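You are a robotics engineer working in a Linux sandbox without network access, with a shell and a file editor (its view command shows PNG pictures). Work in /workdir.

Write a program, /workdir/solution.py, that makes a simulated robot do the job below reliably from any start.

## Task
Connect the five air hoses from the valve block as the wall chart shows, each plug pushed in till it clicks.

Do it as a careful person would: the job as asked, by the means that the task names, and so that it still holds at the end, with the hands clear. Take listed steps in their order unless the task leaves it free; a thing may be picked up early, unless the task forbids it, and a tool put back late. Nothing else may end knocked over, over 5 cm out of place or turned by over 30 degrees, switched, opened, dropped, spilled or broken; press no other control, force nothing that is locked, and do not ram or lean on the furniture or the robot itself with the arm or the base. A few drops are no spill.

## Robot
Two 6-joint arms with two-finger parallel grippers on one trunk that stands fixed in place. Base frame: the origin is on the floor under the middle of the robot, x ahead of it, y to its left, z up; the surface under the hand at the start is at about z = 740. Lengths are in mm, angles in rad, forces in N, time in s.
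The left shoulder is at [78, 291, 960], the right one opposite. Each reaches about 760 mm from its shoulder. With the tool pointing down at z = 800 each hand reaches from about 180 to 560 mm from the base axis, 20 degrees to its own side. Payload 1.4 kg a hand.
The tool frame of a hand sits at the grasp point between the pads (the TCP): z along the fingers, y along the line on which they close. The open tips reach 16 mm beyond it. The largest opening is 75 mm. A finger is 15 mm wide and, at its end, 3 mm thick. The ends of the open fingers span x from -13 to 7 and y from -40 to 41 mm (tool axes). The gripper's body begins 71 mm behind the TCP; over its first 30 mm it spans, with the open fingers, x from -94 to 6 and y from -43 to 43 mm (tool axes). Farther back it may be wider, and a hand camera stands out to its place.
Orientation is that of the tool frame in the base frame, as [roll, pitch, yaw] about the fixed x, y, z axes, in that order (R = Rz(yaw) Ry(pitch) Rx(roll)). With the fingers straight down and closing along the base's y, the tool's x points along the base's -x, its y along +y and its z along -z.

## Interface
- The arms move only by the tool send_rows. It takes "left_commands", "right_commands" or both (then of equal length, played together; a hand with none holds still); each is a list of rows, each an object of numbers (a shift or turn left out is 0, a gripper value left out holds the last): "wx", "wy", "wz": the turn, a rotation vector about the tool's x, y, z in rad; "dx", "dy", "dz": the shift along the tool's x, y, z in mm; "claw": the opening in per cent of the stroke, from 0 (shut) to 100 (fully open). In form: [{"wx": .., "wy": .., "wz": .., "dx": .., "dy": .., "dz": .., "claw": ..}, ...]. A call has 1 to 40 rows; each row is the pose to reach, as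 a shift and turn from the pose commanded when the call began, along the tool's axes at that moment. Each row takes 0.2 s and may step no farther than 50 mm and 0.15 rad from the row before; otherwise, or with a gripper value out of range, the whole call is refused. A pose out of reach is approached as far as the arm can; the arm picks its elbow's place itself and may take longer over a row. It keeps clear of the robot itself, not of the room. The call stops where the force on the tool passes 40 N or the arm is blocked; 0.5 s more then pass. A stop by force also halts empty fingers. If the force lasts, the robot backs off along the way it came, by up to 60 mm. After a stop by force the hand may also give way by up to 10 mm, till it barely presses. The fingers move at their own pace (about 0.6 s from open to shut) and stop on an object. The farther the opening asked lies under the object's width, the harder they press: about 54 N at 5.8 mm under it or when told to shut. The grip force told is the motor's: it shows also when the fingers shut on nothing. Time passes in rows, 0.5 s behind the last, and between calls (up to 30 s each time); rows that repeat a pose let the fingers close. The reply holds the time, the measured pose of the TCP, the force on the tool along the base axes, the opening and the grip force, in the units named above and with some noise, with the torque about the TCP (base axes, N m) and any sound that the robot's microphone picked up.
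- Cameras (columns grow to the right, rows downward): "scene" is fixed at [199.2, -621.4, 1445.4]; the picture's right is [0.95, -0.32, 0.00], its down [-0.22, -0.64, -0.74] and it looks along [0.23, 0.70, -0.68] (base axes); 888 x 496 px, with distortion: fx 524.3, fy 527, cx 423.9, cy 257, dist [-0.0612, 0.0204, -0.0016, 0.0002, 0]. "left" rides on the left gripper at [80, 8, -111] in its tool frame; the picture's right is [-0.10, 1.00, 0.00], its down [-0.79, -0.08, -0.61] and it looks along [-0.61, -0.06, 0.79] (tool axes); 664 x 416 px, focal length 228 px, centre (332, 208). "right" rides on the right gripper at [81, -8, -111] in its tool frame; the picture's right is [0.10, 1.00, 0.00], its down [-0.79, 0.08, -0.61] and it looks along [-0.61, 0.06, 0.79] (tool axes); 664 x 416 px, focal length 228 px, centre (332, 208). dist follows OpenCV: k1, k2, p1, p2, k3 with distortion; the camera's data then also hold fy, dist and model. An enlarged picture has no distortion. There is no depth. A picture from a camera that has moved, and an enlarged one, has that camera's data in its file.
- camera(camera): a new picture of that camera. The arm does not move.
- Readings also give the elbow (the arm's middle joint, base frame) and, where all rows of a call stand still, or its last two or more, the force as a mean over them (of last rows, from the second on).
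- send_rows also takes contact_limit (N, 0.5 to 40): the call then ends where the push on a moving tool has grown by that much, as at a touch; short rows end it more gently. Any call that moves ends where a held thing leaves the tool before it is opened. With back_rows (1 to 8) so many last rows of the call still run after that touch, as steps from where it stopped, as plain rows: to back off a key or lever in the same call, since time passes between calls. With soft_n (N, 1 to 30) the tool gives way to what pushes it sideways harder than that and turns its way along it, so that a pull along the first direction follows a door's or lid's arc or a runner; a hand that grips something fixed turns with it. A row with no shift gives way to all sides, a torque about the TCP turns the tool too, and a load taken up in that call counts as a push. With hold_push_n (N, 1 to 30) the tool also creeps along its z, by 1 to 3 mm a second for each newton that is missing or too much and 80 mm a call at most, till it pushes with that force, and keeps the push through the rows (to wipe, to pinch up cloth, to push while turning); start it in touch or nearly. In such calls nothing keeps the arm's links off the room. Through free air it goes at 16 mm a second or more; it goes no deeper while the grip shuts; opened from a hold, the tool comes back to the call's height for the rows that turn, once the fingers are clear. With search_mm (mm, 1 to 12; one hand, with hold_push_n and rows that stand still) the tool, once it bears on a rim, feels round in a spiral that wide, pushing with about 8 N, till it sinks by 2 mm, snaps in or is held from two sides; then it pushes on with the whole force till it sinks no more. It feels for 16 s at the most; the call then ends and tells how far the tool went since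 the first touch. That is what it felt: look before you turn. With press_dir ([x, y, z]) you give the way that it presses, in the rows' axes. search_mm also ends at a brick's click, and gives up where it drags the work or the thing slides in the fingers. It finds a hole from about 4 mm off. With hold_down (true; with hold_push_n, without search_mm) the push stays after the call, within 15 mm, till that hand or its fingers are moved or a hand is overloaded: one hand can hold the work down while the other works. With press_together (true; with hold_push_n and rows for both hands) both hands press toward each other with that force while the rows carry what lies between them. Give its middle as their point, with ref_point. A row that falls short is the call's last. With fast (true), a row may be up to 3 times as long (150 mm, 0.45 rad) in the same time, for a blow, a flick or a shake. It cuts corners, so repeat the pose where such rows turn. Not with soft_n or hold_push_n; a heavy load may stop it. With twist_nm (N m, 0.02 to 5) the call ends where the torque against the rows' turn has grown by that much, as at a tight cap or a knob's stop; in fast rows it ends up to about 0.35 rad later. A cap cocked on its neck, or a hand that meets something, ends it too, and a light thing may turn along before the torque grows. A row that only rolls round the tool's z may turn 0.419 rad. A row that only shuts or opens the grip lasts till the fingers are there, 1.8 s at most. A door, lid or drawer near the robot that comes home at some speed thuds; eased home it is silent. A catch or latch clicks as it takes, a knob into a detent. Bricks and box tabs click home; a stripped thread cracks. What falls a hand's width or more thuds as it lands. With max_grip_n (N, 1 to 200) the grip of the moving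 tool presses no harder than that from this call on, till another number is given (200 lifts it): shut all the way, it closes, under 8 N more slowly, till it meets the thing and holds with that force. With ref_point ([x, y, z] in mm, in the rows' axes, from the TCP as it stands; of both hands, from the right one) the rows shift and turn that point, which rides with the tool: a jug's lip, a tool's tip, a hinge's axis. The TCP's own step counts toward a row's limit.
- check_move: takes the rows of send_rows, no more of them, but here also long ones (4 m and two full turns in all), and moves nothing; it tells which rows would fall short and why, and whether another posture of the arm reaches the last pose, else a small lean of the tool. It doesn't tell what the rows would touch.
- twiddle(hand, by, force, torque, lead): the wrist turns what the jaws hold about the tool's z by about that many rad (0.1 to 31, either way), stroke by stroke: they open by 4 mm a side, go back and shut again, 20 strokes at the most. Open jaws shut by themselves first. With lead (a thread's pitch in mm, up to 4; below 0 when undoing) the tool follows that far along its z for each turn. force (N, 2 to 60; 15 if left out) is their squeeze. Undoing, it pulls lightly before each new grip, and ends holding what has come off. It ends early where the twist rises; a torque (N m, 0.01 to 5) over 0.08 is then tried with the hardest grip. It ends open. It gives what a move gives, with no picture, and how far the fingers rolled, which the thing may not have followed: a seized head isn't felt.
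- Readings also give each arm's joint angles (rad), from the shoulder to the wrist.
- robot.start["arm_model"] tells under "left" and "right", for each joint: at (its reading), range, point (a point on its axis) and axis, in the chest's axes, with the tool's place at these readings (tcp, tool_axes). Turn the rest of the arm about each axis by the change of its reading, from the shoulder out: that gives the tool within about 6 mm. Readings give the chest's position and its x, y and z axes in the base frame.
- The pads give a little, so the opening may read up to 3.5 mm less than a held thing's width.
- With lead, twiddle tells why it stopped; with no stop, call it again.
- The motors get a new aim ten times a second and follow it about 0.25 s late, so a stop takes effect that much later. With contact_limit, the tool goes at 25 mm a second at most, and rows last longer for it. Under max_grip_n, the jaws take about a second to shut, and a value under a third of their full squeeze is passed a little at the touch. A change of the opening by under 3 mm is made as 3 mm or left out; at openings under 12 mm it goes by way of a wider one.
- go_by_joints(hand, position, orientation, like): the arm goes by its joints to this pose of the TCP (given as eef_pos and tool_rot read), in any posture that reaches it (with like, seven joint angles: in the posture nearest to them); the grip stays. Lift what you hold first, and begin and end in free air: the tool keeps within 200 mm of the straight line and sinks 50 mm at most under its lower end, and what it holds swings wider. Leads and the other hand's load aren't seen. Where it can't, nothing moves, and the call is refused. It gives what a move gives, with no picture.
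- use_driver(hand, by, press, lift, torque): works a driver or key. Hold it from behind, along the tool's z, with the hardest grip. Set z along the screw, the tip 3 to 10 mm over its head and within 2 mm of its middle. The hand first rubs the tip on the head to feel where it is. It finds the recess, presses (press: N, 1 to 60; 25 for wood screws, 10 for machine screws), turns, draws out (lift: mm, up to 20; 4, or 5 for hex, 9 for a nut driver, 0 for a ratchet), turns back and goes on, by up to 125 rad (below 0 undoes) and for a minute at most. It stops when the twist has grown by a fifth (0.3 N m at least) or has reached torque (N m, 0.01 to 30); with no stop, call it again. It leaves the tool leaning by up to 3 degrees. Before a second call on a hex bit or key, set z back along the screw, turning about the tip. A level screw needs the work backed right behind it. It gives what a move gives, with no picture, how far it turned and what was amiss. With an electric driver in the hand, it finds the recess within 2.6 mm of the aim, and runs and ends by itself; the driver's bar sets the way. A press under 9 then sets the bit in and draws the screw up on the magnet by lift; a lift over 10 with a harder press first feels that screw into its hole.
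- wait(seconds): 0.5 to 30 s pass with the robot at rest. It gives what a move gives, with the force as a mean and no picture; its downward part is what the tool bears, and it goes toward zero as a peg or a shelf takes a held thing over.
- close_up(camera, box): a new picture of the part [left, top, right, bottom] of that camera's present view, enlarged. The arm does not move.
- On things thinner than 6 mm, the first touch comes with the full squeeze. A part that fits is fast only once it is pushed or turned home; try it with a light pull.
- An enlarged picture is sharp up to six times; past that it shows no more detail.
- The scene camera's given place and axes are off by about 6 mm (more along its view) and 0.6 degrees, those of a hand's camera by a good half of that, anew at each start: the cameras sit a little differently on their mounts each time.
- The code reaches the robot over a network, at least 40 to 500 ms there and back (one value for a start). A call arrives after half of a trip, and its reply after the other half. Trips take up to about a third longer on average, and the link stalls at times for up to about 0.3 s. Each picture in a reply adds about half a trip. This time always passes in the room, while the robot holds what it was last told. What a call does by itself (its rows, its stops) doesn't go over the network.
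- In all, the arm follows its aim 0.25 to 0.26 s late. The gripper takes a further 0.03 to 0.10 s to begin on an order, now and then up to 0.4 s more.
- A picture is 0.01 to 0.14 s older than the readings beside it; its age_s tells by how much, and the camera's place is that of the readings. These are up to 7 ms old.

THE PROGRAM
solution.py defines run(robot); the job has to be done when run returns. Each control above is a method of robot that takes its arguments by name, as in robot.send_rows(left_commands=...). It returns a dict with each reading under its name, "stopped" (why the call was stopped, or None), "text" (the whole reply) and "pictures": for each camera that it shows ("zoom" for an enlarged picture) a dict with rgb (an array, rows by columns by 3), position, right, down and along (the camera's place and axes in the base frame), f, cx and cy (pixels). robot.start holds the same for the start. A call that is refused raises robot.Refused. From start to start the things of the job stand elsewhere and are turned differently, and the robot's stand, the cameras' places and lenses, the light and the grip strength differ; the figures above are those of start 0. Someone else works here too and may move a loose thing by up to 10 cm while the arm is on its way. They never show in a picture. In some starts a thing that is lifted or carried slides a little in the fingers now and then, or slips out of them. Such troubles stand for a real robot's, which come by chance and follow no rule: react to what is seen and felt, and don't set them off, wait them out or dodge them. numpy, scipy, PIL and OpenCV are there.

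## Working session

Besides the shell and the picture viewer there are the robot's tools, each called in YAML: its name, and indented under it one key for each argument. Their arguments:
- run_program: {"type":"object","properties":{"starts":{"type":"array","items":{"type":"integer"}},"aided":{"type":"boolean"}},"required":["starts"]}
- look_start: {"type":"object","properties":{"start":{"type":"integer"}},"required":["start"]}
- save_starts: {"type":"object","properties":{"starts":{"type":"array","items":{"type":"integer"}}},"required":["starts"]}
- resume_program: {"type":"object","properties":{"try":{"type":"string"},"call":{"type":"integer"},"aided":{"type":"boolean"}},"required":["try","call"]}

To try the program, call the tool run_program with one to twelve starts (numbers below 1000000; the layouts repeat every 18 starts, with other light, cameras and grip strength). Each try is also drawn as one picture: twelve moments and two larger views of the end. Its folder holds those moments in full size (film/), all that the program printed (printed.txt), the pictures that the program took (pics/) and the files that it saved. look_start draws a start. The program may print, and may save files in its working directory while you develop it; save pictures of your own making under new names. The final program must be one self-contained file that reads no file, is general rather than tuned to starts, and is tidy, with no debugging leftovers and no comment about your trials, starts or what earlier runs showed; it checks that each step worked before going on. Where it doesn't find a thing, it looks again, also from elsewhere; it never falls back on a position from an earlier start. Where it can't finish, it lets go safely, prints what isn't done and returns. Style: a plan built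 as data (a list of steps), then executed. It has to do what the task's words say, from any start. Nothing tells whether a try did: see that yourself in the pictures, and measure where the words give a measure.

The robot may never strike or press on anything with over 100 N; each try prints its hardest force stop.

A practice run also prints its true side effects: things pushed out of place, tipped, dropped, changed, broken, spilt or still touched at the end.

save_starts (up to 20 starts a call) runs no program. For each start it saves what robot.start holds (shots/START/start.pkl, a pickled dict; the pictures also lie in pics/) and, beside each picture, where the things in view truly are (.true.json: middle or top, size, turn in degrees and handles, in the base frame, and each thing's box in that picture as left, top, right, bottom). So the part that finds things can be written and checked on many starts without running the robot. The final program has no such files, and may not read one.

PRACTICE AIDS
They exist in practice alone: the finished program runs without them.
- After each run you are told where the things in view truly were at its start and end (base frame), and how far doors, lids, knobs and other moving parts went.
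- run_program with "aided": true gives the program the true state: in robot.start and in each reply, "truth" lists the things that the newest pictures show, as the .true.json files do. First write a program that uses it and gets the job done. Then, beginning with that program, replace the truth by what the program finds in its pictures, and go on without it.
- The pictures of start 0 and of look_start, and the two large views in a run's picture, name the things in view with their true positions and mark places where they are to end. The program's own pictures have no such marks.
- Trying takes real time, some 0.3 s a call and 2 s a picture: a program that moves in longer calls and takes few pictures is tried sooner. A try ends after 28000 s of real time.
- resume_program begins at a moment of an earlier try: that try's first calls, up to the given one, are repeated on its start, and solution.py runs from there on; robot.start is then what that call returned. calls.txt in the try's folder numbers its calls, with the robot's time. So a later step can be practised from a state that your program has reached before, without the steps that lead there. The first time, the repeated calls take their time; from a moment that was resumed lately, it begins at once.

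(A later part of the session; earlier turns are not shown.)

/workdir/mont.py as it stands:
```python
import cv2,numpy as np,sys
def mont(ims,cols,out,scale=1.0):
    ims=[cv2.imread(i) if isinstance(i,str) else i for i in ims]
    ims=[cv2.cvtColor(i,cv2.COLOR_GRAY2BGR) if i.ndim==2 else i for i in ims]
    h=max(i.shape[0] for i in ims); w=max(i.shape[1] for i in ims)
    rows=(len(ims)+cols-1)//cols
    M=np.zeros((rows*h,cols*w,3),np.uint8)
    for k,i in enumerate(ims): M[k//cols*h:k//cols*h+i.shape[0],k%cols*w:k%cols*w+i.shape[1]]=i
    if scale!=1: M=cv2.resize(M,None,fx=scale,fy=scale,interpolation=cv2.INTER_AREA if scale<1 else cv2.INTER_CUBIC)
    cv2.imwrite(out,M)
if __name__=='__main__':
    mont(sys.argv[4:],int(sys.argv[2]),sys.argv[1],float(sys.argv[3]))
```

run_program:
  starts: [1]
  aided: true

```text
start 1: the program ran to its end; ended at 13 s after 21 calls; force stops 0; side effects: none; picture: runs/003_start1/film.png
truly, at the start (base frame, mm): yellow air hose middle [375.0, -149.0, 744.0]; yellow hose plug middle [331.0, 70.0, 747.0], turned 11.0 degrees; yellow hose plug middle [416.0, -370.0, 747.0], turned -172.0 degrees; blue air hose middle [383.0, -56.0, 743.0]; blue hose plug middle [421.0, 165.0, 747.0], turned 176.0 degrees; blue hose plug middle [338.0, -276.0, 747.0], turned -6.0 degrees; green air hose middle [264.0, 48.0, 743.0]; green hose plug middle [292.0, 272.0, 747.0], turned 172.0 degrees; green hose plug middle [231.0, -175.0, 747.0], turned -8.0 degrees; red air hose middle [299.0, -114.0, 743.0]; red hose plug middle [291.0, 111.0, 747.0], turned -178.0 degrees; red hose plug middle [303.0, -340.0, 747.0], turned 1.0 degrees; white air hose middle [391.0, -6.0, 744.0]; white hose plug middle [369.0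, 216.0, 747.0], turned 4.0 degrees; white hose plug middle [414.0, -227.0, 747.0], turned 179.0 degrees
truly, at the end (base frame, mm): yellow air hose middle [375.0, -149.0, 744.0]; yellow hose plug middle [331.0, 70.0, 747.0], turned 11.0 degrees; yellow hose plug middle [416.0, -370.0, 747.0], turned -172.0 degrees; blue air hose middle [383.0, -56.0, 743.0]; blue hose plug middle [421.0, 165.0, 747.0], turned 176.0 degrees; blue hose plug middle [338.0, -276.0, 747.0], turned -6.0 degrees; green air hose middle [264.0, 48.0, 743.0]; green hose plug middle [292.0, 272.0, 747.0], turned 172.0 degrees; green hose plug middle [231.0, -175.0, 747.0], turned -8.0 degrees; red air hose middle [299.0, -114.0, 743.0]; red hose plug middle [291.0, 111.0, 747.0], turned -178.0 degrees; red hose plug middle [303.0, -340.0, 747.0], turned 1.0 degrees; white air hose middle [391.0, -6.0, 744.0]; white hose plug middle [369.0, 216.0, 747.0], turned 4.0 degrees; white hose plug middle [414.0, -227.0, 747.0], turned 179.0 degrees; scrap tray middle [405.0, -550.0, 751.0], turned -90.0 degrees
centre': [375.0, -149.0, 744.0], 'corners': [[335.0, 49.0, 747.0], [413.0, -349.0, 747.0], [413.0, -349.0, 747.0], [335.0, 49.0, 747.0]], 'top_z': 747.0}, {'name': 'yellow hose plug', 'centre': [331.0, 70.0, 747.0], 'size': [14.0, 14.0, 45.0], 'yaw': 11.0, 'tilt': 90, 'foot_top_z': [739.0, 755.0]}, {'name': 'yellow hose plug', 'centre': [416.0, -370.0, 747.0], 'size': [14.0, 14.0, 45.0], 'yaw': -172.0, 'tilt': 90, 'foot_top_z': [739.0, 755.0]}, {'name': 'blue air hose', 'centre': [383.0, -56.0, 743.0], 'corners': [[341.0, -255.0, 747.0], [341.0, -255.0, 747.0], [419.0, 143.0, 747.0], [419.0, 143.0, 747.0]], 'top_z': 747.0}, {'name': 'blue hose plug', 'centre': [421.0, 165.0, 747.0], 'size':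 [14.0, 14.0, 45.0], 'yaw': 176.0, 'tilt': 90, 'foot_top_z': [739.0, 755.0]}, {'name': 'blue hose plug', 'centre': [338.0, -276.0, 747.0], 'size': [14.0, 14.0, 45.0], 'yaw': -6.0, 'tilt': 90, 'foot_top_z': [739.0, 755.0]}, {'name': 'green air hose', 'centre': [264.0, 48.0, 743.0], 'corners': [[234.0, -154.0, 747.0], [234.0, -154.0, 747.0], [289.0, 250.0, 747.0], [289.0, 250.0, 747.0]], 'top_z': 747.0}, {'name': 'green hose plug', 'centre': [292.0, 272.0, 747.0], 'size': [14.0, 14.0, 45.0], 'yaw': 172.0, 'tilt': 90, 'foot_top_z': [739.0, 755.0]}, {'name': 'green hose plug', 'centre': [231.0, -175.0, 747.0], 'size': [14.0, 14.0, 45.0], 'yaw': -8.0, 'tilt': 90, 'foot_top_z': [739.0, 755.0]}, {'name': 'red air hose', 'centre': [299.0, -114.0, 743.0], 'corners': [[292.0, 89.0, 747.0], [302.0, -318.0, 747.0], [302.0, -318.0, 747.0], [292.0, 89.0, 747.0]], 'top_z': 747.0}, {'name': 'red hose plug', 'centre': [291.0, 111.0, 747.0], 'size': [14.0, 14.0, 45.0], 'yaw': -178.0, 'tilt': 90, 'foot_top_z': [739.0, 755.0]}, {'name': 'red hose plug', 'centre': [303.0, -340.0, 747.0], 'size': [14.0, 14.0, 45.0], 'yaw': 1.0, 'tilt': 90, 'foot_top_z': [739.0, 755.0]}, {'name': 'white air hose', 'centre': [391.0, -6.0, 744.0], 'corners': [[370.0, 194.0, 747.0], [414.0, -205.0, 747.0], [414.0, -205.0, 747.0], [370.0, 194.0, 747.0]], 'top_z': 747.0}, {'name': 'white hose plug', 'centre': [369.0, 216.0, 747.0], 'size': [14.0, 14.0, 45.0], 'yaw': 4.0, 'tilt': 90, 'foot_top_z': [739.0, 755.0]}, {'name': 'white hose plug', 'centre': [414.0, -227.0, 747.0], 'size': [14.0, 14.0, 45.0], 'yaw': 179.0, 'tilt': 90, 'foot_top_z': [739.0, 755.0]}, {'name': 'scrap tray', 'centre': [405.0, -550.0, 751.0], 'size': [120.0, 120.0, 22.0], 'yaw': -90.0, 'tilt': 0, 'foot_top_z': [740.0, 762.0]}], 'pictures': {}}
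```

```bash
cd /workdir; ls -R runs/003_start1; cut -c1-900 runs/003_start1/printed.txt | grep -v "^truth" | head -70; cat runs/003_start1/calls.txt | cut -c1-200
```

```text
runs/003_start1:
calls.txt
film
film.png
log.pkl
pics
printed.txt
solution.py

runs/003_start1/film:
00_0s.png
01_0s.png
02_5s.png
03_5s.png
04_5s.png
05_5s.png
06_9s.png
07_9s.png
08_9s.png
09_9s.png
10_13s.png
11_13s.png

runs/003_start1/pics:
000_left.json
000_left.png
000_right.json
000_right.png
000_scene.json
000_scene.png
001_zoom.json
001_zoom.png
002_zoom.json
002_zoom.png
003_zoom.json
003_zoom.png
004_zoom.json
004_zoom.png
007_left.json
007_left.png
008_right.json
008_right.png
012_left.json
012_left.png
013_right.json
013_right.png
014_scene.json
014_scene.png
015_zoom.json
015_zoom.png
016_zoom.json
016_zoom.png
019_left.json
019_left.png
020_right.json
020_right.png
021_zoom.json
021_zoom.png
/workdir/runs/003_start1
cam scene [480, 240, 640, 350] ['stopped', 'text', '4.51 times; it has an f, cx and cy of its own', 'truth', 'pictures'] {'zoom': {'position': array([  56.7, -835.3, 1111.4]), 'right': array([ 0.94  , -0.3412,  0.    ]), 'down': array([-0.0941, -0.2593, -0.9612]), 'along': array([ 0.328 ,  0.9035, -0.2759]), 'f': 2703.1, 'cx': -174.7, 'cy': 76.1, 'age_s': 0.045, 'rgb': (498, 888, 3)}} 1.68
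4.51 times; it has an f, cx and cy of its own
cam scene [550, 280, 760, 450] ['stopped', 'text', '2.86 times; it has an f, cx and cy of its own', 'truth', 'pictures'] {'zoom': {'position': array([  56.7, -835.3, 1111.4]), 'right': array([ 0.94  , -0.3412,  0.    ]), 'down': array([-0.0941, -0.2593, -0.9612]), 'along': array([ 0.328 ,  0.9035, -0.2759]), 'f': 1715.6, 'cx': -229.8, 'cy': -66.0, 'age_s': 0.028, 'rgb': (498, 888, 3)}} 1.6
cam scene [470, 390, 620, 470] ['stopped', 'text', '5.82 times; it has an f, cx and cy of its own', 'truth', 'pictures'] {'zoom': {'position': array([  56.7, -835.3, 1111.4]), 'right': array([ 0.94  , -0.3412,  0.    ]), 'down': array([-0.0941, -0.2593, -0.9612]), 'along': array([ 0.328 ,  0.9035, -0.2759]), 'f': 3486.5, 'cx': -269.3, 'cy': -763.6, 'age_s': 0.041, 'rgb': (498, 888, 3)}} 1.42
cam scene [420, 220, 560, 310] ['stopped', 'text', '5.55 times; it has an f, cx and cy of its own', 'truth', 'pictures'] {'zoom': {'position': array([  56.7, -835.3, 1111.4]), 'right': array([ 0.94  , -0.3412,  0.    ]), 'down': array([-0.0941, -0.2593, -0.9612]), 'along': array([ 0.328 ,  0.9035, -0.2759]), 'f': 3324.3, 'cx': 75.8, 'cy': 204.2, 'age_s': 0.03, 'rgb': (498, 888, 3)}} 1.7
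move right 6 [-0.9  2.8  2.3] [ 0.4 -0.4  0.1] None [] 1.49 2.7
t: 2.7
left_eef_pos: [256.6, 96.4, 999.7]
left_tool_rot: [-3.14, 0.005, 3.14]
left_wrist_force: [0.3, -0.1, -0.1]
left_wrist_torque: [0.03, 0.02, -0.01]
left_width: 75.0
left_grasp_force: 0.0
left_joint angles: [0.705, 0.162, 0.0, 1.571, 1.405, 1.573, 0.702]
left_elbow: [108.0, 259.0, 1221.1]
right_eef_pos: [399.1, -147.2, 902.3]
right_tool_rot: [3.135, 0.356, 3.141]
right_wrist_force: [3.7, 2.1, 1.2]
right_wrist_torque: [0.02, 0.08, 0.0]
right_width: 75.0
right_grasp_force: 0.2
right_joint angles: [0.438, 0.271, 0.0, 1.826, 0.719, 1.712, 0.414]
right_elbow: [142.2, -262.0, 1213.9]
right joints allow a turn about the tool's z of: [1.571, -2.618]
chest position: [0.0, -0.1, 960.0]
chest axes: [[1.0, 0.0, -0.0001], [0.0, 1.0, 0.0], [0.0001, 0.0, 1.0]] ['stopped', 'text', 't', 'left_eef_pos', 'left_tool_rot', 'left_wrist_force', 'left_wrist_torque', 'left_width', 'left_grasp_force', 'left_joint angles', 'left_elbow', 'right_eef_pos', 'right_tool_rot', 'right_wrist_force', 'right_wrist_torque', 'right_width', 'right_grasp_force', 'right_joint angles', 'right_elbow', "right joints allow a turn about the tool's z of", 'chest position', 'chest axes', 'truth', 'pictures']
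move left 7 [-0.1 -1.5  4.2] [-0.2 -0.2 -0.2] None [] 1.58 4.8
cam left None ['stopped', 'text', 'taken', 'truth', 'pictures'] {'left': {'position': array([286.2, 206.4, 980.6]), 'right': array([0.0968, 0.9948, 0.0294]), 'down': array([ 0.5254, -0.0762,  0.8474]), 'along': array([ 0.8454, -0.0666, -0.5301]), 'f': 227.5, 'cx': 332.0, 'cy': 208.0, 'age_s': 0.048, 'rgb': (416, 664, 3)}} 0.98
cam right None ['stopped', 'text', 'taken', 'truth', 'pictures'] {'right': {'position': array([ 285.9, -156.1,  978.4]), 'right': array([-0.0923,  0.9953, -0.0288]), 'down': array([0.5249, 0.0732, 0.848 ]), 'along': array([ 0.8462,  0.0631, -0.5292]), 'f': 227.5, 'cx': 332.0, 'cy': 208.0, 'age_s': 0.057, 'rgb': (416, 664, 3)}} 0.77
move left 6 [ 0.1  4.5 -4.6] [0.2 0.6 0.1] None [] 2.38 7.0
move right 4 [ 0.1 -1.   0.6] [-0.6  0.1 -0.1] None [] 1.02 8.4
cam left None ['stopped', 'text', 'taken', 'truth', 'pictures'] {'left': {'position': array([311. ,  71.9, 863.9]), 'right': array([0.0888, 0.9952, 0.0416]), 'down': array([ 0.4627, -0.0782,  0.8831]), 'along': array([ 0.8821, -0.0591, -0.4674]), 'f': 227.5, 'cx': 332.0, 'cy': 208.0, 'age_s': 0.03, 'rgb': (416, 664, 3)}} 0.92
cam right None ['stopped', 'text', 'taken', 'truth', 'pictures'] {'right': {'position': array([ 311.1, -207.7,  867.6]), 'right': array([-0.0852,  0.995 , -0.052 ]), 'down': array([0.4552, 0.0853, 0.8863]), 'along': array([ 0.8863,  0.0518, -0.4602]), 'f': 227.5, 'cx': 332.0, 'cy': 208.0, 'age_s': 0.049, 'rgb': (416, 664, 3)}} 0.88
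cam scene None ['stopped', 'text', 'taken', 'truth', 'pictures'] {'scene': {'position': array([  56.7, -835.3, 1111.4]), 'right': array([ 0.94  , -0.3412,  0.    ]), 'down': array([-0.0941, -0.2593, -0.9612]), 'along': array([ 0.328 ,  0.9035, -0.2759]), 'f': 599.3, 'cx': 423.9, 'cy': 257.0, 'fy': 602.4, 'dist': array([-0.0612,  0.0204, -0.0016,  0.0002,  0.    ]), 'model': 'radial', 'age_s': 0.037, 'rgb': (496, 888, 3)}} 1.32
cam left [232, 100, 432, 240] ['stopped', 'text', '2.97 times; it has an f, cx and cy of its own', 'truth', 'pictures'] {'zoom': {'position': array([311. ,  71.8, 863.9]), 'right': array([0.0888, 0.9952, 0.0416]), 'down': array([ 0.4627, -0.0782,  0.8831]), 'along': array([ 0.8821, -0.0592, -0.4674]), 'f': 676.1, 'cx': 332.0, 'cy': 320.9, 'age_s': 0.049, 'rgb': (416, 664, 3)}} 0.8
cam left [277, 140, 387, 209] ['stopped', 'text', '6.03 times; it has an f, cx and cy of its own', 'truth', 'pictures'] {'zoom': {'position': array([311. ,  71.8, 863.9]), 'right': array([0.0888, 0.9952, 0.0416]), 'down': array([ 0.4626, -0.0782,  0.8831]), 'along': array([ 0.8821, -0.0592, -0.4674]), 'f': 1371.7, 'cx': 332.0, 'cy': 410.0, 'age_s': 0.029, 'rgb': (416, 664, 3)}} 0.71
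move left 1 [ 0.3 -1.2 -1.6] [ 0.2 -0.1 -0.1] None [] 0.97 10.6
move right 1 [ 0.5 -0.2 -0.8] [0.1 0.  0.1] None [] 1.54 11.9
cam left None ['stopped', 'text', 'taken', 'truth', 'pictures'] {'left': {'position': array([310.4,  66.2, 865.6]), 'right': array([0.0909, 0.995 , 0.0429]), 'down': array([ 0.4516, -0.0796,  0.8886]), 'along': array([ 0.8876, -0.0614, -0.4565]), 'f': 227.5, 'cx': 332.0, 'cy': 208.0, 'age_s': 0.033, 'rgb': (416, 664, 3)}} 0.92
cam right None ['stopped', 'text', 'taken', 'truth', 'pictures'] {'right': {'position': array([ 311.6, -208.2,  865.8]), 'right': array([-0.0903,  0.9951, -0.0403]), 'down': array([0.4539, 0.0771, 0.8877]), 'along': array([ 0.8865,  0.0619, -0.4587]), 'f': 227.5, 'cx': 332.0, 'cy': 208.0, 'age_s': 0.052, 'rgb': (416, 664, 3)}} 0.75
cam left [232, 130, 432, 330] ['stopped', 'text', '2.08 times; it has an f, cx and cy of its own', 'truth', 'pictures'] {'zoom': {'position': array([310.4,  66.2, 865.6]), 'right': array([0.0909, 0.995 , 0.0429]), 'down': array([ 0.4516, -0.0796,  0.8887]), 'along': array([ 0.8876, -0.0614, -0.4565]), 'f': 473.2, 'cx': 332.0, 'cy': 162.2, 'age_s': 0.025, 'rgb': (416, 664, 3)}} 0.82
{'stopped': None, 'text': "left hand would fall short: row 2, 3 (row 2: the arm can't take that pose from this posture; short by 36.0 mm and 0.0 rad; no clear posture reaches the last pose from here)", 'left hand would fall short': "row 2, 3 (row 2: the arm can't take that pose from this posture; short by 36.0 mm and 0.0 rad; no clear posture reaches the last pose from here)", 'truth': [{'name': 'yellow air hose', 'centre': [375.0, -149.0, 744.0], 'corners': [[335.0, 49.0, 747.0], [413.0, -349.0, 747.0], [413.0, -349.0, 747.0], [335.0, 49.0, 747.0]], 'top_z': 747.0}, {'name': 'yellow hose plug', 'centre': [331.0, 70.0,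 747.0], 'size': [14.0, 14.0, 45.0], 'yaw': 11.0, 'tilt': 90, 'foot_top_z': [739.0, 755.0]}, {'name': 'yellow hose plug', 'centre': [416.0, -370.0, 747.0], 'size': [14.0, 14.0, 45.0], 'yaw': -172.0, 'tilt': 90, 'foot_top_z': [739.0, 755.0]}, {'name': 'blue air hose', 'centr
1 0.1 s close_up
2 0.5 s close_up
3 0.6 s close_up
4 0.8 s close_up
5 2.7 s send_rows
6 4.8 s send_rows
7 4.9 s camera
8 5.0 s camera
9 7.0 s send_rows
10 8.4 s send_rows
11 8.5 s camera
12 8.7 s camera
13 8.8 s camera
14 9.0 s close_up
15 9.2 s close_up
16 10.6 s send_rows
17 11.9 s send_rows
18 12.0 s camera
19 12.2 s camera
20 12.3 s close_up
21 12.5 s check_move
```

```bash
cd /workdir; P=runs/003_start1/pics; python3 mont.py v/a.png 2 1 $P/00[1-4]_zoom.png $P/014_scene.png;  python3 mont.py v/b.png 3 1 $P/007*.png $P/008*.png $P/01[235-9]*.png $P/02*.png
```

```text
(no output)
```

View /workdir/v/a.png

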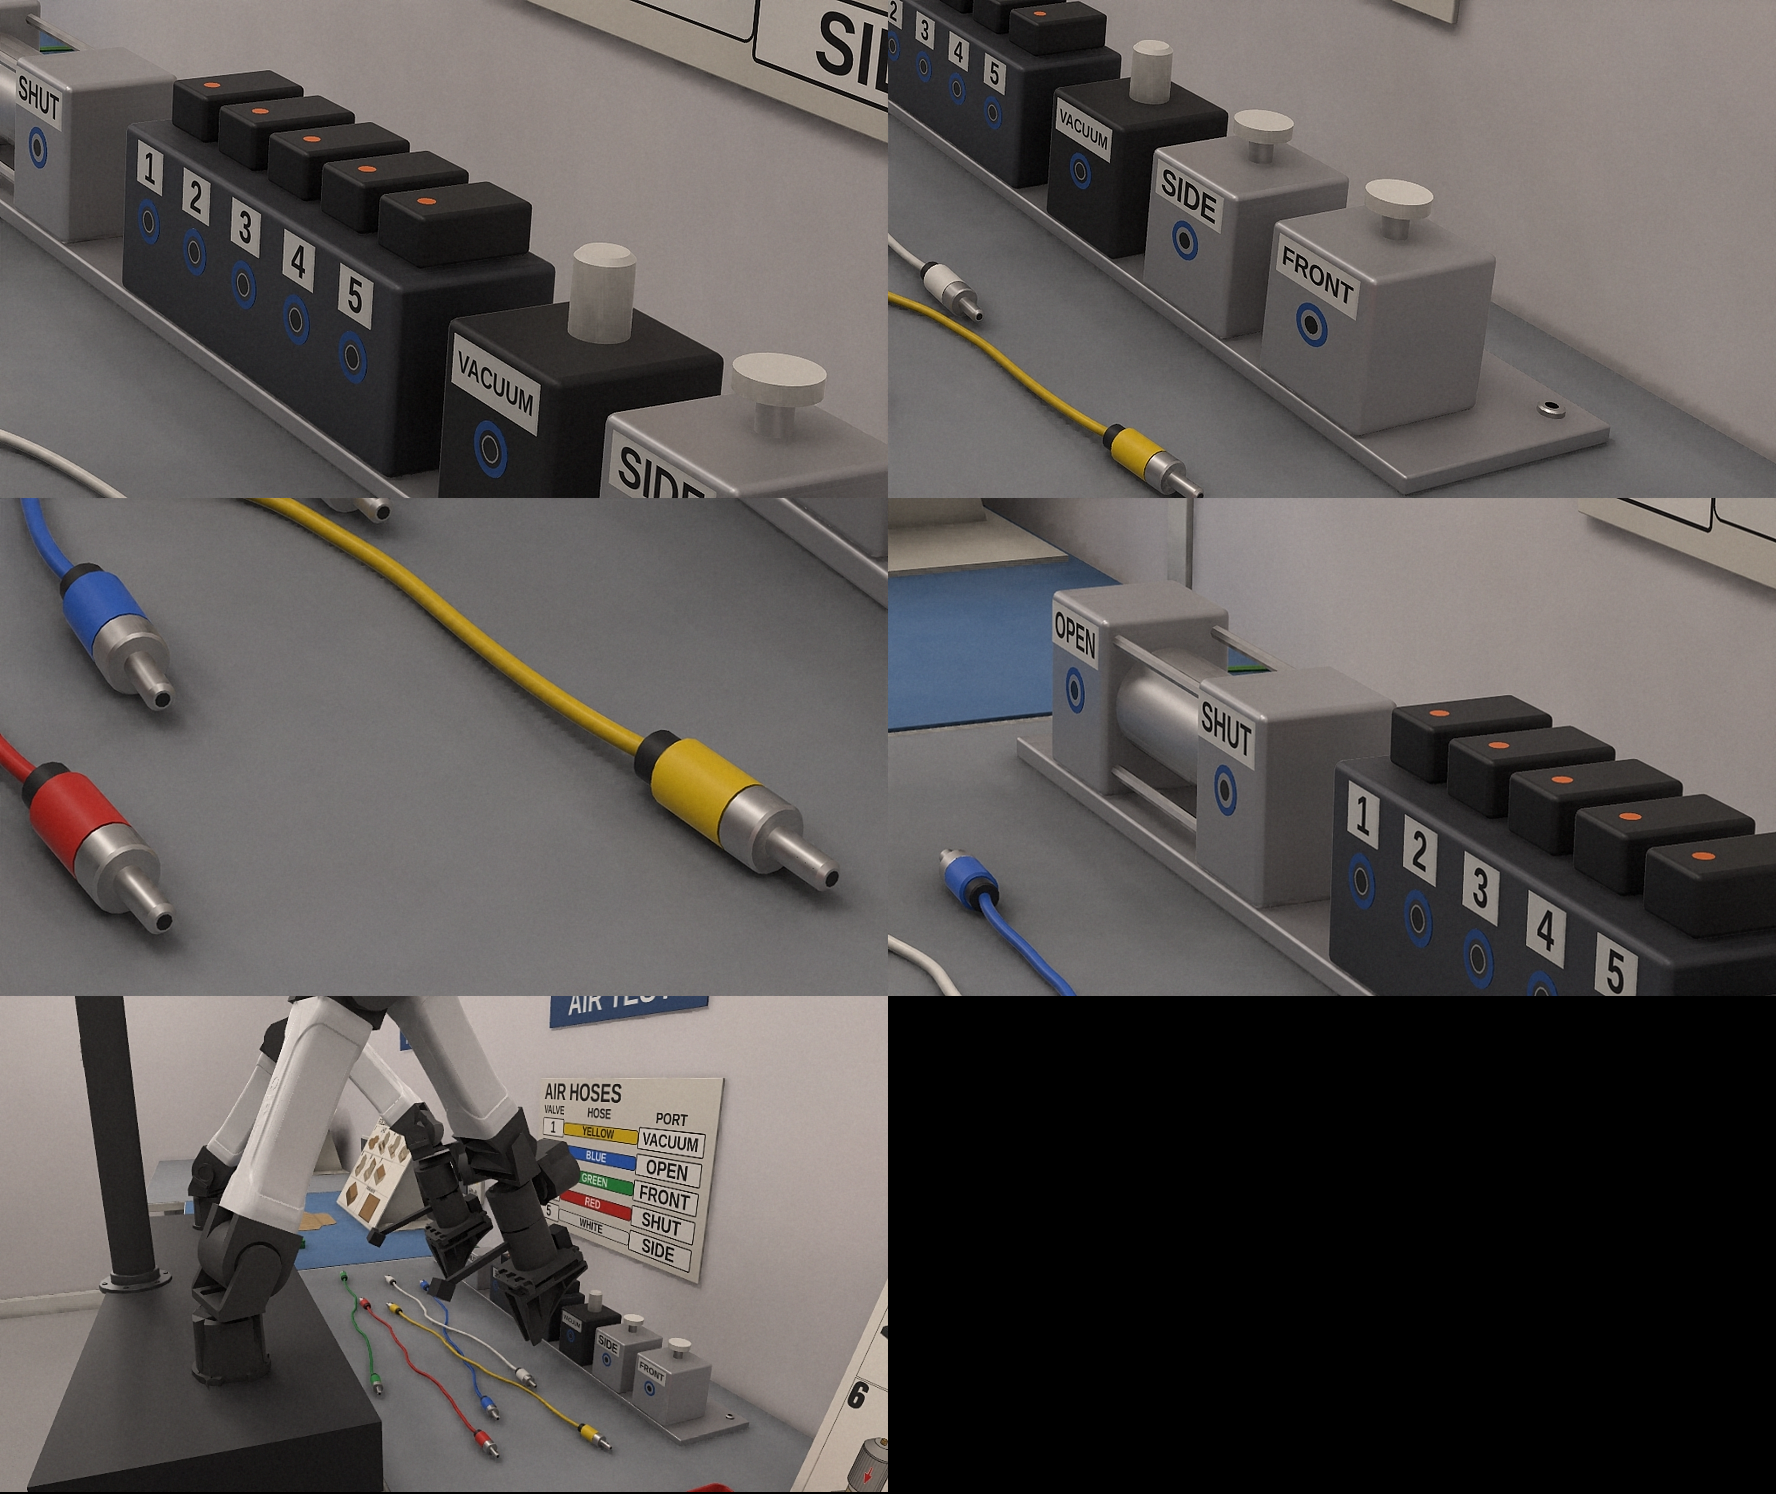

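View /workdir/v/b.png

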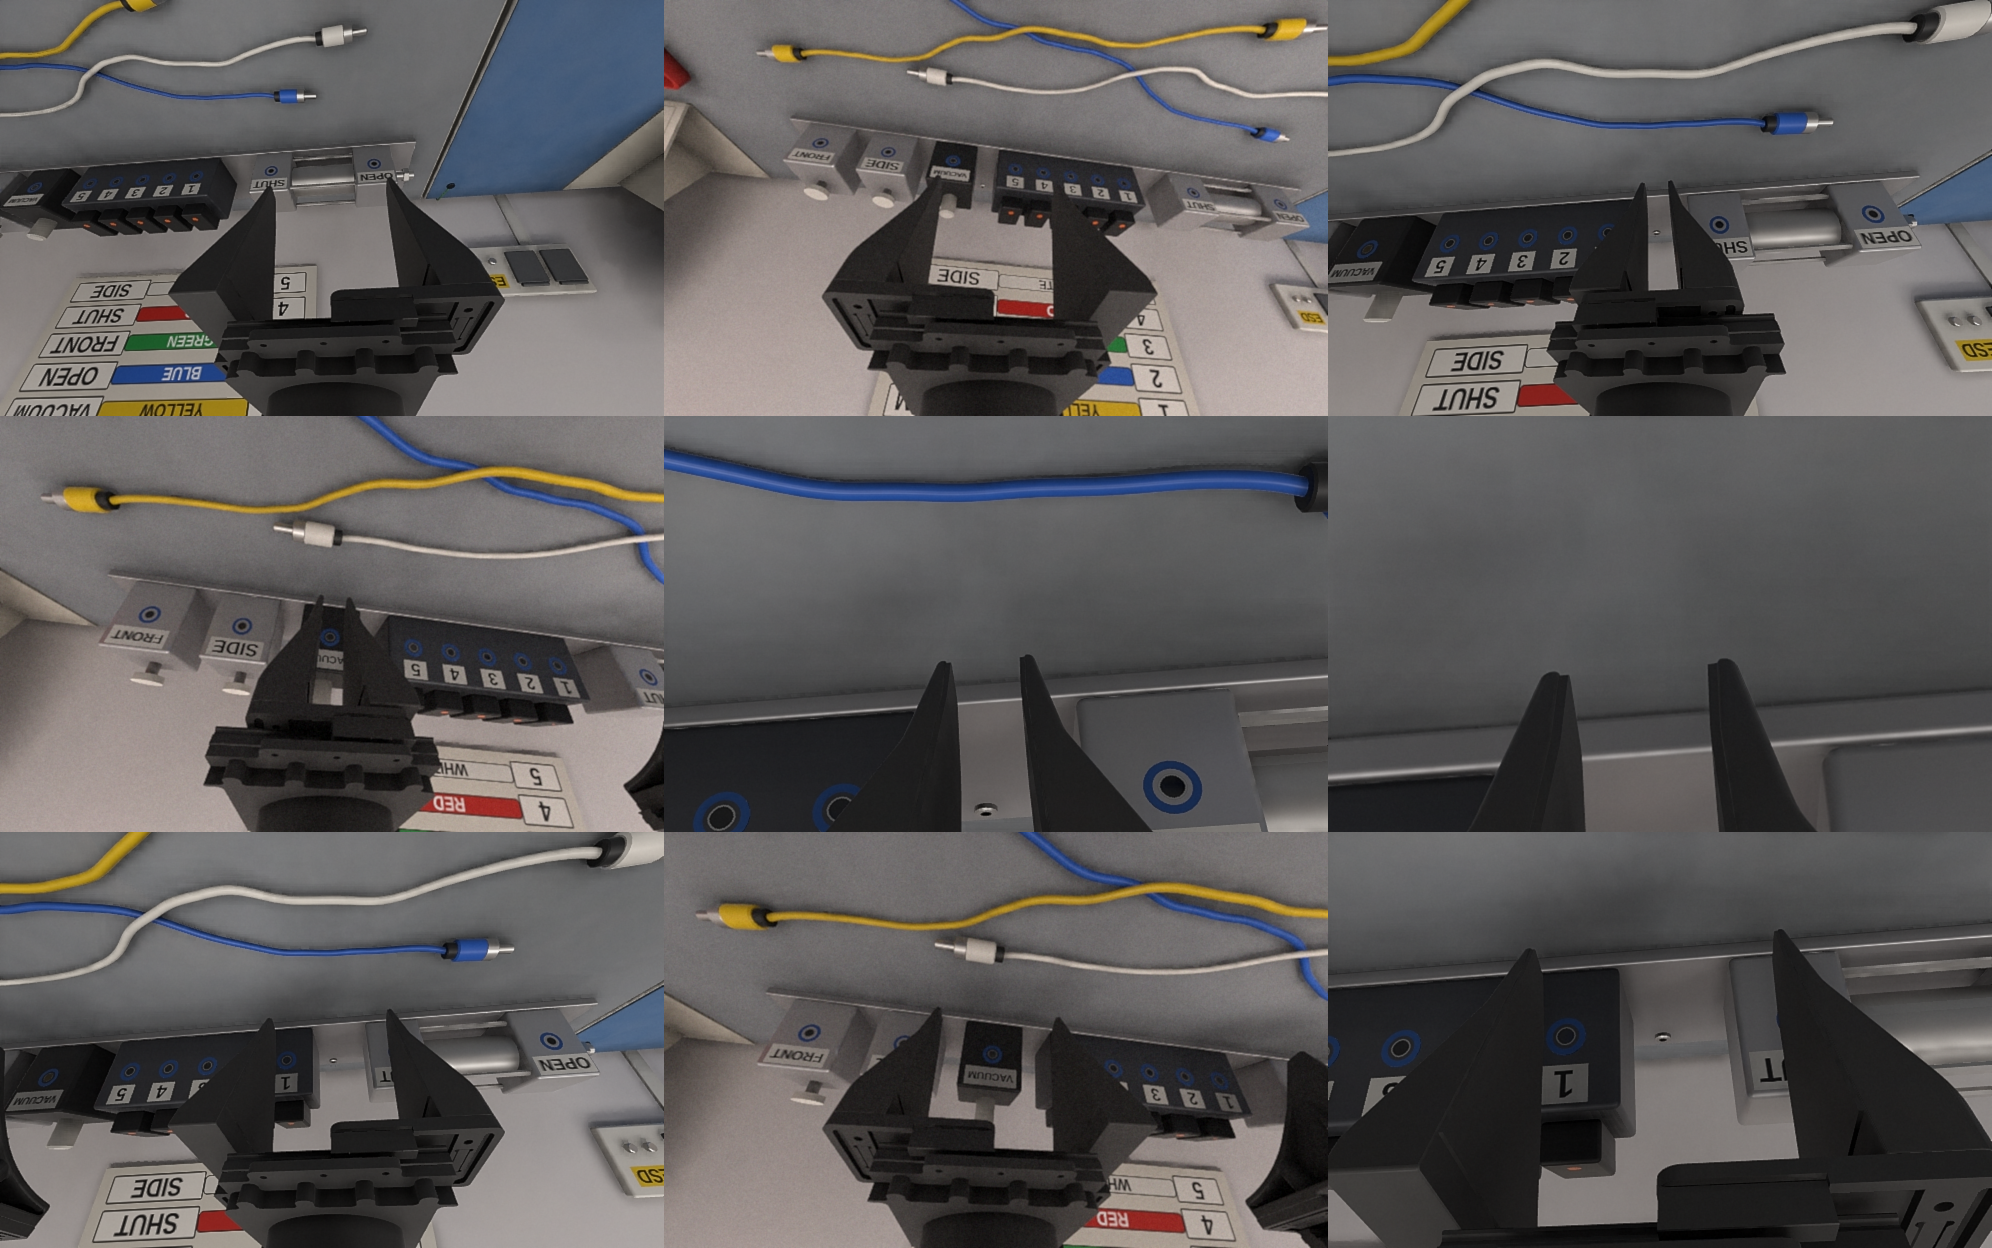

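```bash
cd /workdir; cat > kin.py <<'E'
import numpy as np
from scipy.spatial.transform import Rotation as Ro
DOWN=np.diag([-1.,1,-1])
def rv(w): return Ro.from_rotvec(w).as_matrix()
def rot(yaw,tilt,roll=0): return Ro.from_euler('ZXY',[yaw,roll,-tilt],degrees=True).as_matrix()@DOWN
class Kin:
    def __init__(s,start,h):
        m=start['arm_model'][h]; k=[0,1,3,4,5,6]
        s.at=np.array(m['at'])[k]; s.rng=np.array(m['range'])[k]
        c=np.array([0,0,960.])
        s.pt=np.array(m['point'])[k]+c; s.ax=np.array(m['axis'])[k]; s.ax/=np.linalg.norm(s.ax,axis=1)[:,None]
        s.tcp=np.array(m['tcp'])+c; s.R=Ro.from_matrix(np.array(m['tool_axes']).T).as_matrix()
    def fk(s,q,jac=False):
        R=np.eye(3); t=np.zeros(3); P=[];A=[]
        for i in range(6):
            P.append(R@s.pt[i]+t);A.append(R@s.ax[i])
            r=rv(s.ax[i]*(q[i]-s.at[i])); t=t+R@(s.pt[i]-r@s.pt[i]); R=R@r
        p=R@s.tcp+t
        if jac:
            P=np.array(P);A=np.array(A)
            return p,R@s.R,np.vstack([np.cross(A,p-P).T,A.T]),P,A
        return p,R@s.R
    def ik(s,p,R,q=None):
        if q is None:
            W=p+R@[-44.5,0,-166]; az=np.arctan2(W[1]-s.pt[0][1],W[0]-s.pt[0][0])
            q=np.array([az*s.ax[0][2],.4,1.8,.8,1.57,0])
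        for i in range(60):
            a,B,J,_,_=s.fk(q,True); e=np.r_[p-a,200*Ro.from_matrix(R@B.T).as_rotvec()]; J=J*np.array([1,1,1,200,200,200])[:,None]
            if np.linalg.norm(e)<.05: break
            d=np.linalg.solve(J.T@J+25*np.eye(6),J.T@e); q=q+d/max(1,np.abs(d).max()/.4)
        m=np.minimum(q-s.rng[:,0],s.rng[:,1]-q)
        return q,(m.min() if np.linalg.norm(e)<1 else -9),m.argmin()
E
cat > s2.py <<'E'
from kin import *
import pickle
np.set_printoptions(precision=2,suppress=True,linewidth=200)
d=pickle.load(open('shots/1/start.pkl','rb'))
L=pickle.load(open('runs/003_start1/log.pkl','rb'))
for h in ['left','right']:
    K=Kin(d,h)
    p,R,J,P,A=K.fk(np.array([0,0,np.pi/2,np.pi/2,np.pi/2,0]),True); print(p,R,P,A,sep='\n')
    for r in L:
        if 't' in r:
            q=np.array(r[h+'_joint angles'])[[0,1,3,4,5,6]]; p,R=K.fk(q)
            print(h,p-r[h+'_eef_pos'],np.degrees(Ro.from_matrix(R@Ro.from_euler('xyz',r[h+'_tool_rot']).as_matrix().T).as_rotvec()))
K=Kin(d,'left')
for tilt in (15,30):
  for yaw in (90,0,-90):
    print('tilt',tilt,'yaw',yaw)
    for x in (180,230,300,380,460,520):
        o=[]
        for y in range(400,-301,-70):
            q,m,j=K.ik(np.array([x,y,755.]),rot(yaw,tilt)); o.append('%5.2f/%d'%(m,j+1))
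        print(x,*o)
E
python3 s2.py
```

```text
[ 281.03  299.95 1043.69]
[[-1. -0. -0.]
 [-0.  1.  0.]
 [ 0.  0. -1.]]
[[  60.    300.    919.1 ]
 [  80.    299.94  960.  ]
 [  80.03  299.97 1223.97]
 [ 325.05  300.01 1283.98]
 [ 364.51  299.98 1210.  ]
 [ 324.99  300.03 1174.67]]
[[ 0.  0. -1.]
 [-0.  1.  0.]
 [-0.  1.  0.]
 [-0.  1.  0.]
 [ 1.  0. -0.]
 [ 0.  0.  1.]]
left [-0.47 -0.11 -0.  ] [ 0.06  0.05 -0.07]
left [ 0.17 -0.11  0.07] [-0.03 -0.05 -0.11]
left [ 0.12  0.23 -0.44] [-0.05  0.02  0.04]
left [-0.25 -0.31 -0.54] [-0.05  0.02 -0.07]
left [ 0.25 -0.09  0.03] [-0.07 -0.02 -0.01]
left [ 0.15 -0.09  0.03] [-0.07 -0.02 -0.01]
[ 281.06 -299.92 1043.71]
[[-1. -0. -0.]
 [-0.  1.  0.]
 [ 0.  0. -1.]]
[[  60.   -300.    919.1 ]
 [  79.99 -299.96  960.  ]
 [  79.97 -299.96 1224.01]
 [ 325.07 -299.93 1283.99]
 [ 364.49 -299.97 1210.  ]
 [ 325.01 -299.92 1174.69]]
[[ 0.  0.  1.]
 [-0.  1.  0.]
 [-0.  1.  0.]
 [-0.  1.  0.]
 [-1. -0.  0.]
 [-0.  0. -1.]]
right [-0.05 -0.44 -0.5 ] [0.03 0.13 0.02]
right [-0.05 -0.04 -0.2 ] [0.03 0.07 0.02]
right [-0.05  0.06 -0.1 ] [0.03 0.07 0.02]
right [ 0.28  0.14 -0.14] [ 0.01 -0.1  -0.03]
right [ 0.38  0.34 -0.14] [ 0.01 -0.1   0.08]
right [-0.05  0.06 -0.36] [0.05 0.05 0.04]
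tilt 15 yaw 90
180  0.18/3  0.09/3  0.14/3 -0.27/6 -0.51/6 -0.65/6 -0.74/6 -0.79/6 -0.84/6 -9.00/6 -9.00/6
230  0.35/3  0.28/3  0.25/6 -0.10/6 -0.34/6 -0.50/6 -0.61/6 -0.68/6 -0.74/6 -9.00/6 -9.00/6
300  0.62/3  0.57/3  0.32/6  0.04/6 -0.17/6 -0.34/6 -0.46/6 -0.55/6 -9.00/6 -9.00/6 -9.00/6
380  0.80/6  0.58/6  0.36/6  0.15/6 -0.04/6 -0.19/6 -0.31/6 -0.41/6 -9.00/6 -9.00/6 -9.00/6
460  0.74/6  0.56/6  0.38/6  0.21/6  0.05/6 -0.09/6 -0.20/6 -9.00/6 -9.00/6 -9.00/6 -9.00/6
520  0.70/4  0.55/6  0.40/6  0.24/6  0.10/6 -0.02/6 -9.00/6 -9.00/6 -9.00/6 -9.00/6 -9.00/6
tilt 15 yaw 0
180  0.17/3  0.03/3  0.04/3  0.20/3  0.42/3  0.69/3  0.86/6  0.80/6  0.70/4 -9.00/3 -9.00/4
230  0.32/3  0.21/3  0.22/3  0.34/3  0.54/3  0.79/3  0.99/6  0.91/6  0.67/4 -9.00/4 -9.00/3
300  0.57/3  0.49/3  0.50/3  0.59/3  0.76/3  0.99/3  1.05/4  0.86/4  0.57/4 -9.00/3 -9.00/3
380  0.91/3  0.84/3  0.84/3  0.92/3  1.07/3  1.09/4  0.93/4  0.71/4 -9.00/3 -9.00/3 -9.00/3
460  1.14/4  1.17/4  1.17/4  1.13/4  1.04/4  0.92/4  0.72/4 -9.00/3 -9.00/3 -9.00/3 -9.00/3
520  0.96/4  1.00/4  1.00/4  0.95/4  0.86/4  0.70/4 -9.00/3 -9.00/3 -9.00/3 -9.00/3 -9.00/3
tilt 15 yaw -90
180 -0.23/6  0.12/3  0.09/3  0.20/3  0.40/3  0.65/3  0.94/3  1.14/4  0.94/4  0.59/4 -9.00/3
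230 -0.06/6  0.30/6  0.28/3  0.37/3  0.54/3  0.77/3  1.04/3  1.08/4  0.88/4 -9.00/3 -9.00/3
300  0.08/6  0.36/6  0.57/3  0.63/3  0.78/3  0.98/3  1.11/4  0.96/4  0.73/4 -9.00/3 -9.00/3
380  0.17/6  0.39/6  0.62/6  0.83/6  1.01/6  1.04/4  0.93/4  0.76/4 -9.00/3 -9.00/3 -9.00/3
460  0.23/6  0.41/6  0.59/6  0.76/6  0.88/4  0.81/4  0.67/4 -9.00/3 -9.00/3 -9.00/3 -9.00/3
520  0.27/6  0.42/6  0.58/6  0.70/4  0.66/4  0.54/4 -9.00/3 -9.00/3 -9.00/3 -9.00/3 -9.00/3
tilt 30 yaw 90
180  0.06/3  0.11/3 -0.20/6 -0.49/6 -0.65/6 -0.74/6 -0.80/6 -0.85/6 -9.00/6 -9.00/6 -9.00/6
230  0.26/3  0.29/3 -0.04/6 -0.32/6 -0.50/6 -0.62/6 -0.70/6 -0.76/6 -9.00/6 -9.00/6 -9.00/6
300  0.55/3  0.42/6  0.10/6 -0.15/6 -0.34/6 -0.47/6 -0.56/6 -0.64/6 -9.00/6 -9.00/6 -9.00/6
380  0.68/6  0.43/6  0.19/6 -0.02/6 -0.19/6 -0.33/6 -0.43/6 -9.00/6 -9.00/6 -9.00/6 -9.00/6
460  0.65/6  0.45/6  0.25/6  0.07/6 -0.09/6 -0.22/6 -9.00/6 -9.00/6 -9.00/6 -9.00/6 -9.00/6
520  0.63/6  0.45/6  0.28/6  0.12/6 -0.03/6 -9.00/6 -9.00/6 -9.00/4 -9.00/6 -9.00/6 -9.00/6
tilt 30 yaw 0
180  0.01/3 -0.19/3 -0.17/3  0.04/3  0.31/3  0.60/3  0.75/6  0.71/6  0.67/6  0.37/4 -9.00/4
230  0.11/3 -0.03/3 -0.02/3  0.14/3  0.38/3  0.65/3  0.91/6  0.84/6  0.79/6  0.28/3 -9.00/3
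300  0.33/3  0.23/3  0.24/3  0.35/3  0.54/3  0.79/3  1.08/3  1.01/6  0.82/4 -9.00/3 -9.00/3
380  0.63/3  0.56/3  0.56/3  0.65/3  0.81/3  1.03/3  1.15/5  1.04/4  0.72/4 -9.00/3 -9.00/3
460  0.98/3  0.91/3  0.92/3  0.99/3  1.14/3  1.24/5  1.13/2  0.89/4 -9.00/3 -9.00/3 -9.00/3
520  1.28/3  1.22/3  1.22/3  1.29/3  1.23/2  1.11/2  0.95/2 -9.00/3 -9.00/3 -9.00/3 -9.00/3
tilt 30 yaw -90
180 -0.46/6 -0.14/6  0.09/3  0.07/3  0.20/3  0.41/3  0.67/3  0.96/3  1.29/2  1.07/2  0.46/3
230 -0.29/6  0.02/6  0.28/3  0.26/3  0.36/3  0.54/3  0.78/3  1.07/3  1.24/2  1.01/2 -9.00/3
300 -0.12/6  0.14/6  0.46/6  0.55/3  0.63/3  0.78/3  0.99/3  1.25/5  1.13/2  0.87/2 -9.00/3
380  0.01/6  0.22/6  0.47/6  0.72/6  0.94/6  1.10/5  1.15/5  1.15/2  0.95/2 -9.00/3 -9.00/3
460  0.09/6  0.28/6  0.47/6  0.67/6  0.86/6  1.02/6  1.00/4  0.87/4 -9.00/3 -9.00/3 -9.00/3
520  0.14/6  0.30/6  0.48/6  0.65/6  0.82/6  0.81/4  0.72/4 -9.00/3 -9.00/3 -9.00/3 -9.00/3
```

```bash
cd /workdir; cp solution.py exp1.py; cat > base.py <<'E'
import numpy as np, pickle, time, os
from kin import *
class B:
    def __init__(s,robot): s.r=robot; s.last=robot.start; s.log=[('start',robot.start)]
    def pose(s,h): return np.array(s.last[h+'_eef_pos'],float),Ro.from_euler('xyz',s.last[h+'_tool_rot']).as_matrix()
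    def move(s,h,p,R,claw=None,step=30,**kw):
        p0,R0=s.pose(h); d=R0.T@(np.array(p)-p0); w=Ro.from_matrix(R0.T@R).as_rotvec()
        n=int(max(1,np.ceil(np.linalg.norm(d)/step),np.ceil(np.linalg.norm(w)/0.12)))
        rows=[dict(zip(['dx','dy','dz','wx','wy','wz'],map(float,np.r_[d,w]*k/n))) for k in range(1,n+1)]
        if claw is not None:
            for r in rows: r['claw']=claw
        s.rows(h,rows,**kw)
        p1,R1=s.pose(h)
        print('   err',np.round(p1-p,1),np.round(np.degrees(Ro.from_matrix(R1@R.T).as_rotvec()),1))
    def rows(s,h,rows,**kw):
        t=time.time()
        s.last=r=s.r.send_rows(**{h+'_commands':rows},**kw)
        s.log.append(('rows',r))
        print(len(s.log)-1,'rows',h,len(rows),kw,r[h+'_eef_pos'],'F',r[h+'_wrist_force'],'w',r[h+'_width'],r[h+'_grasp_force'],r['stopped'],round(time.time()-t,2),r['t'],{k:v for k,v in r.items() if not k.startswith(('left_','right_','chest','left joints','right joints')) and k not in('t','text','stopped','truth','pictures')})
    def cam(s,c,box=None):
        r=s.r.camera(camera=c) if box is None else s.r.close_up(camera=c,box=box)
        s.log.append((c,r)); print(len(s.log)-1,'cam',c); return list(r['pictures'].values())[0]
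    def save(s): pickle.dump(s.log,open('log.pkl','wb'))
E
cat > solution.py <<'E'
import sys; sys.path.insert(0,'/workdir')
from base import *
def run(robot):
    b=B(robot); rng=np.random.default_rng(1)
    for h,sg in (('left',1),('right',-1)): b.move(h,[250,sg*450,1000],rot(0,0),claw=0)
    for h,sg in (('left',1),('right',-1)):
        K=Kin(robot.start,h); n=0
        b.move(h,[350,sg*250,950],rot(0,10))
        while n<30:
            p=np.array([rng.uniform(330,460),sg*rng.uniform(-100,330),rng.uniform(800,930)]); R=rot(sg*rng.uniform(-70,50),rng.uniform(5,35),rng.uniform(-15,15))
            if K.ik(p,R)[1]<.2: continue
            b.move(h,p,R); b.cam(h); n+=1
        b.move(h,[350,sg*250,950],rot(0,10))
        b.move(h,[250,sg*450,1000],rot(0,0))
    b.save()
E
```

```text
(no output)
```

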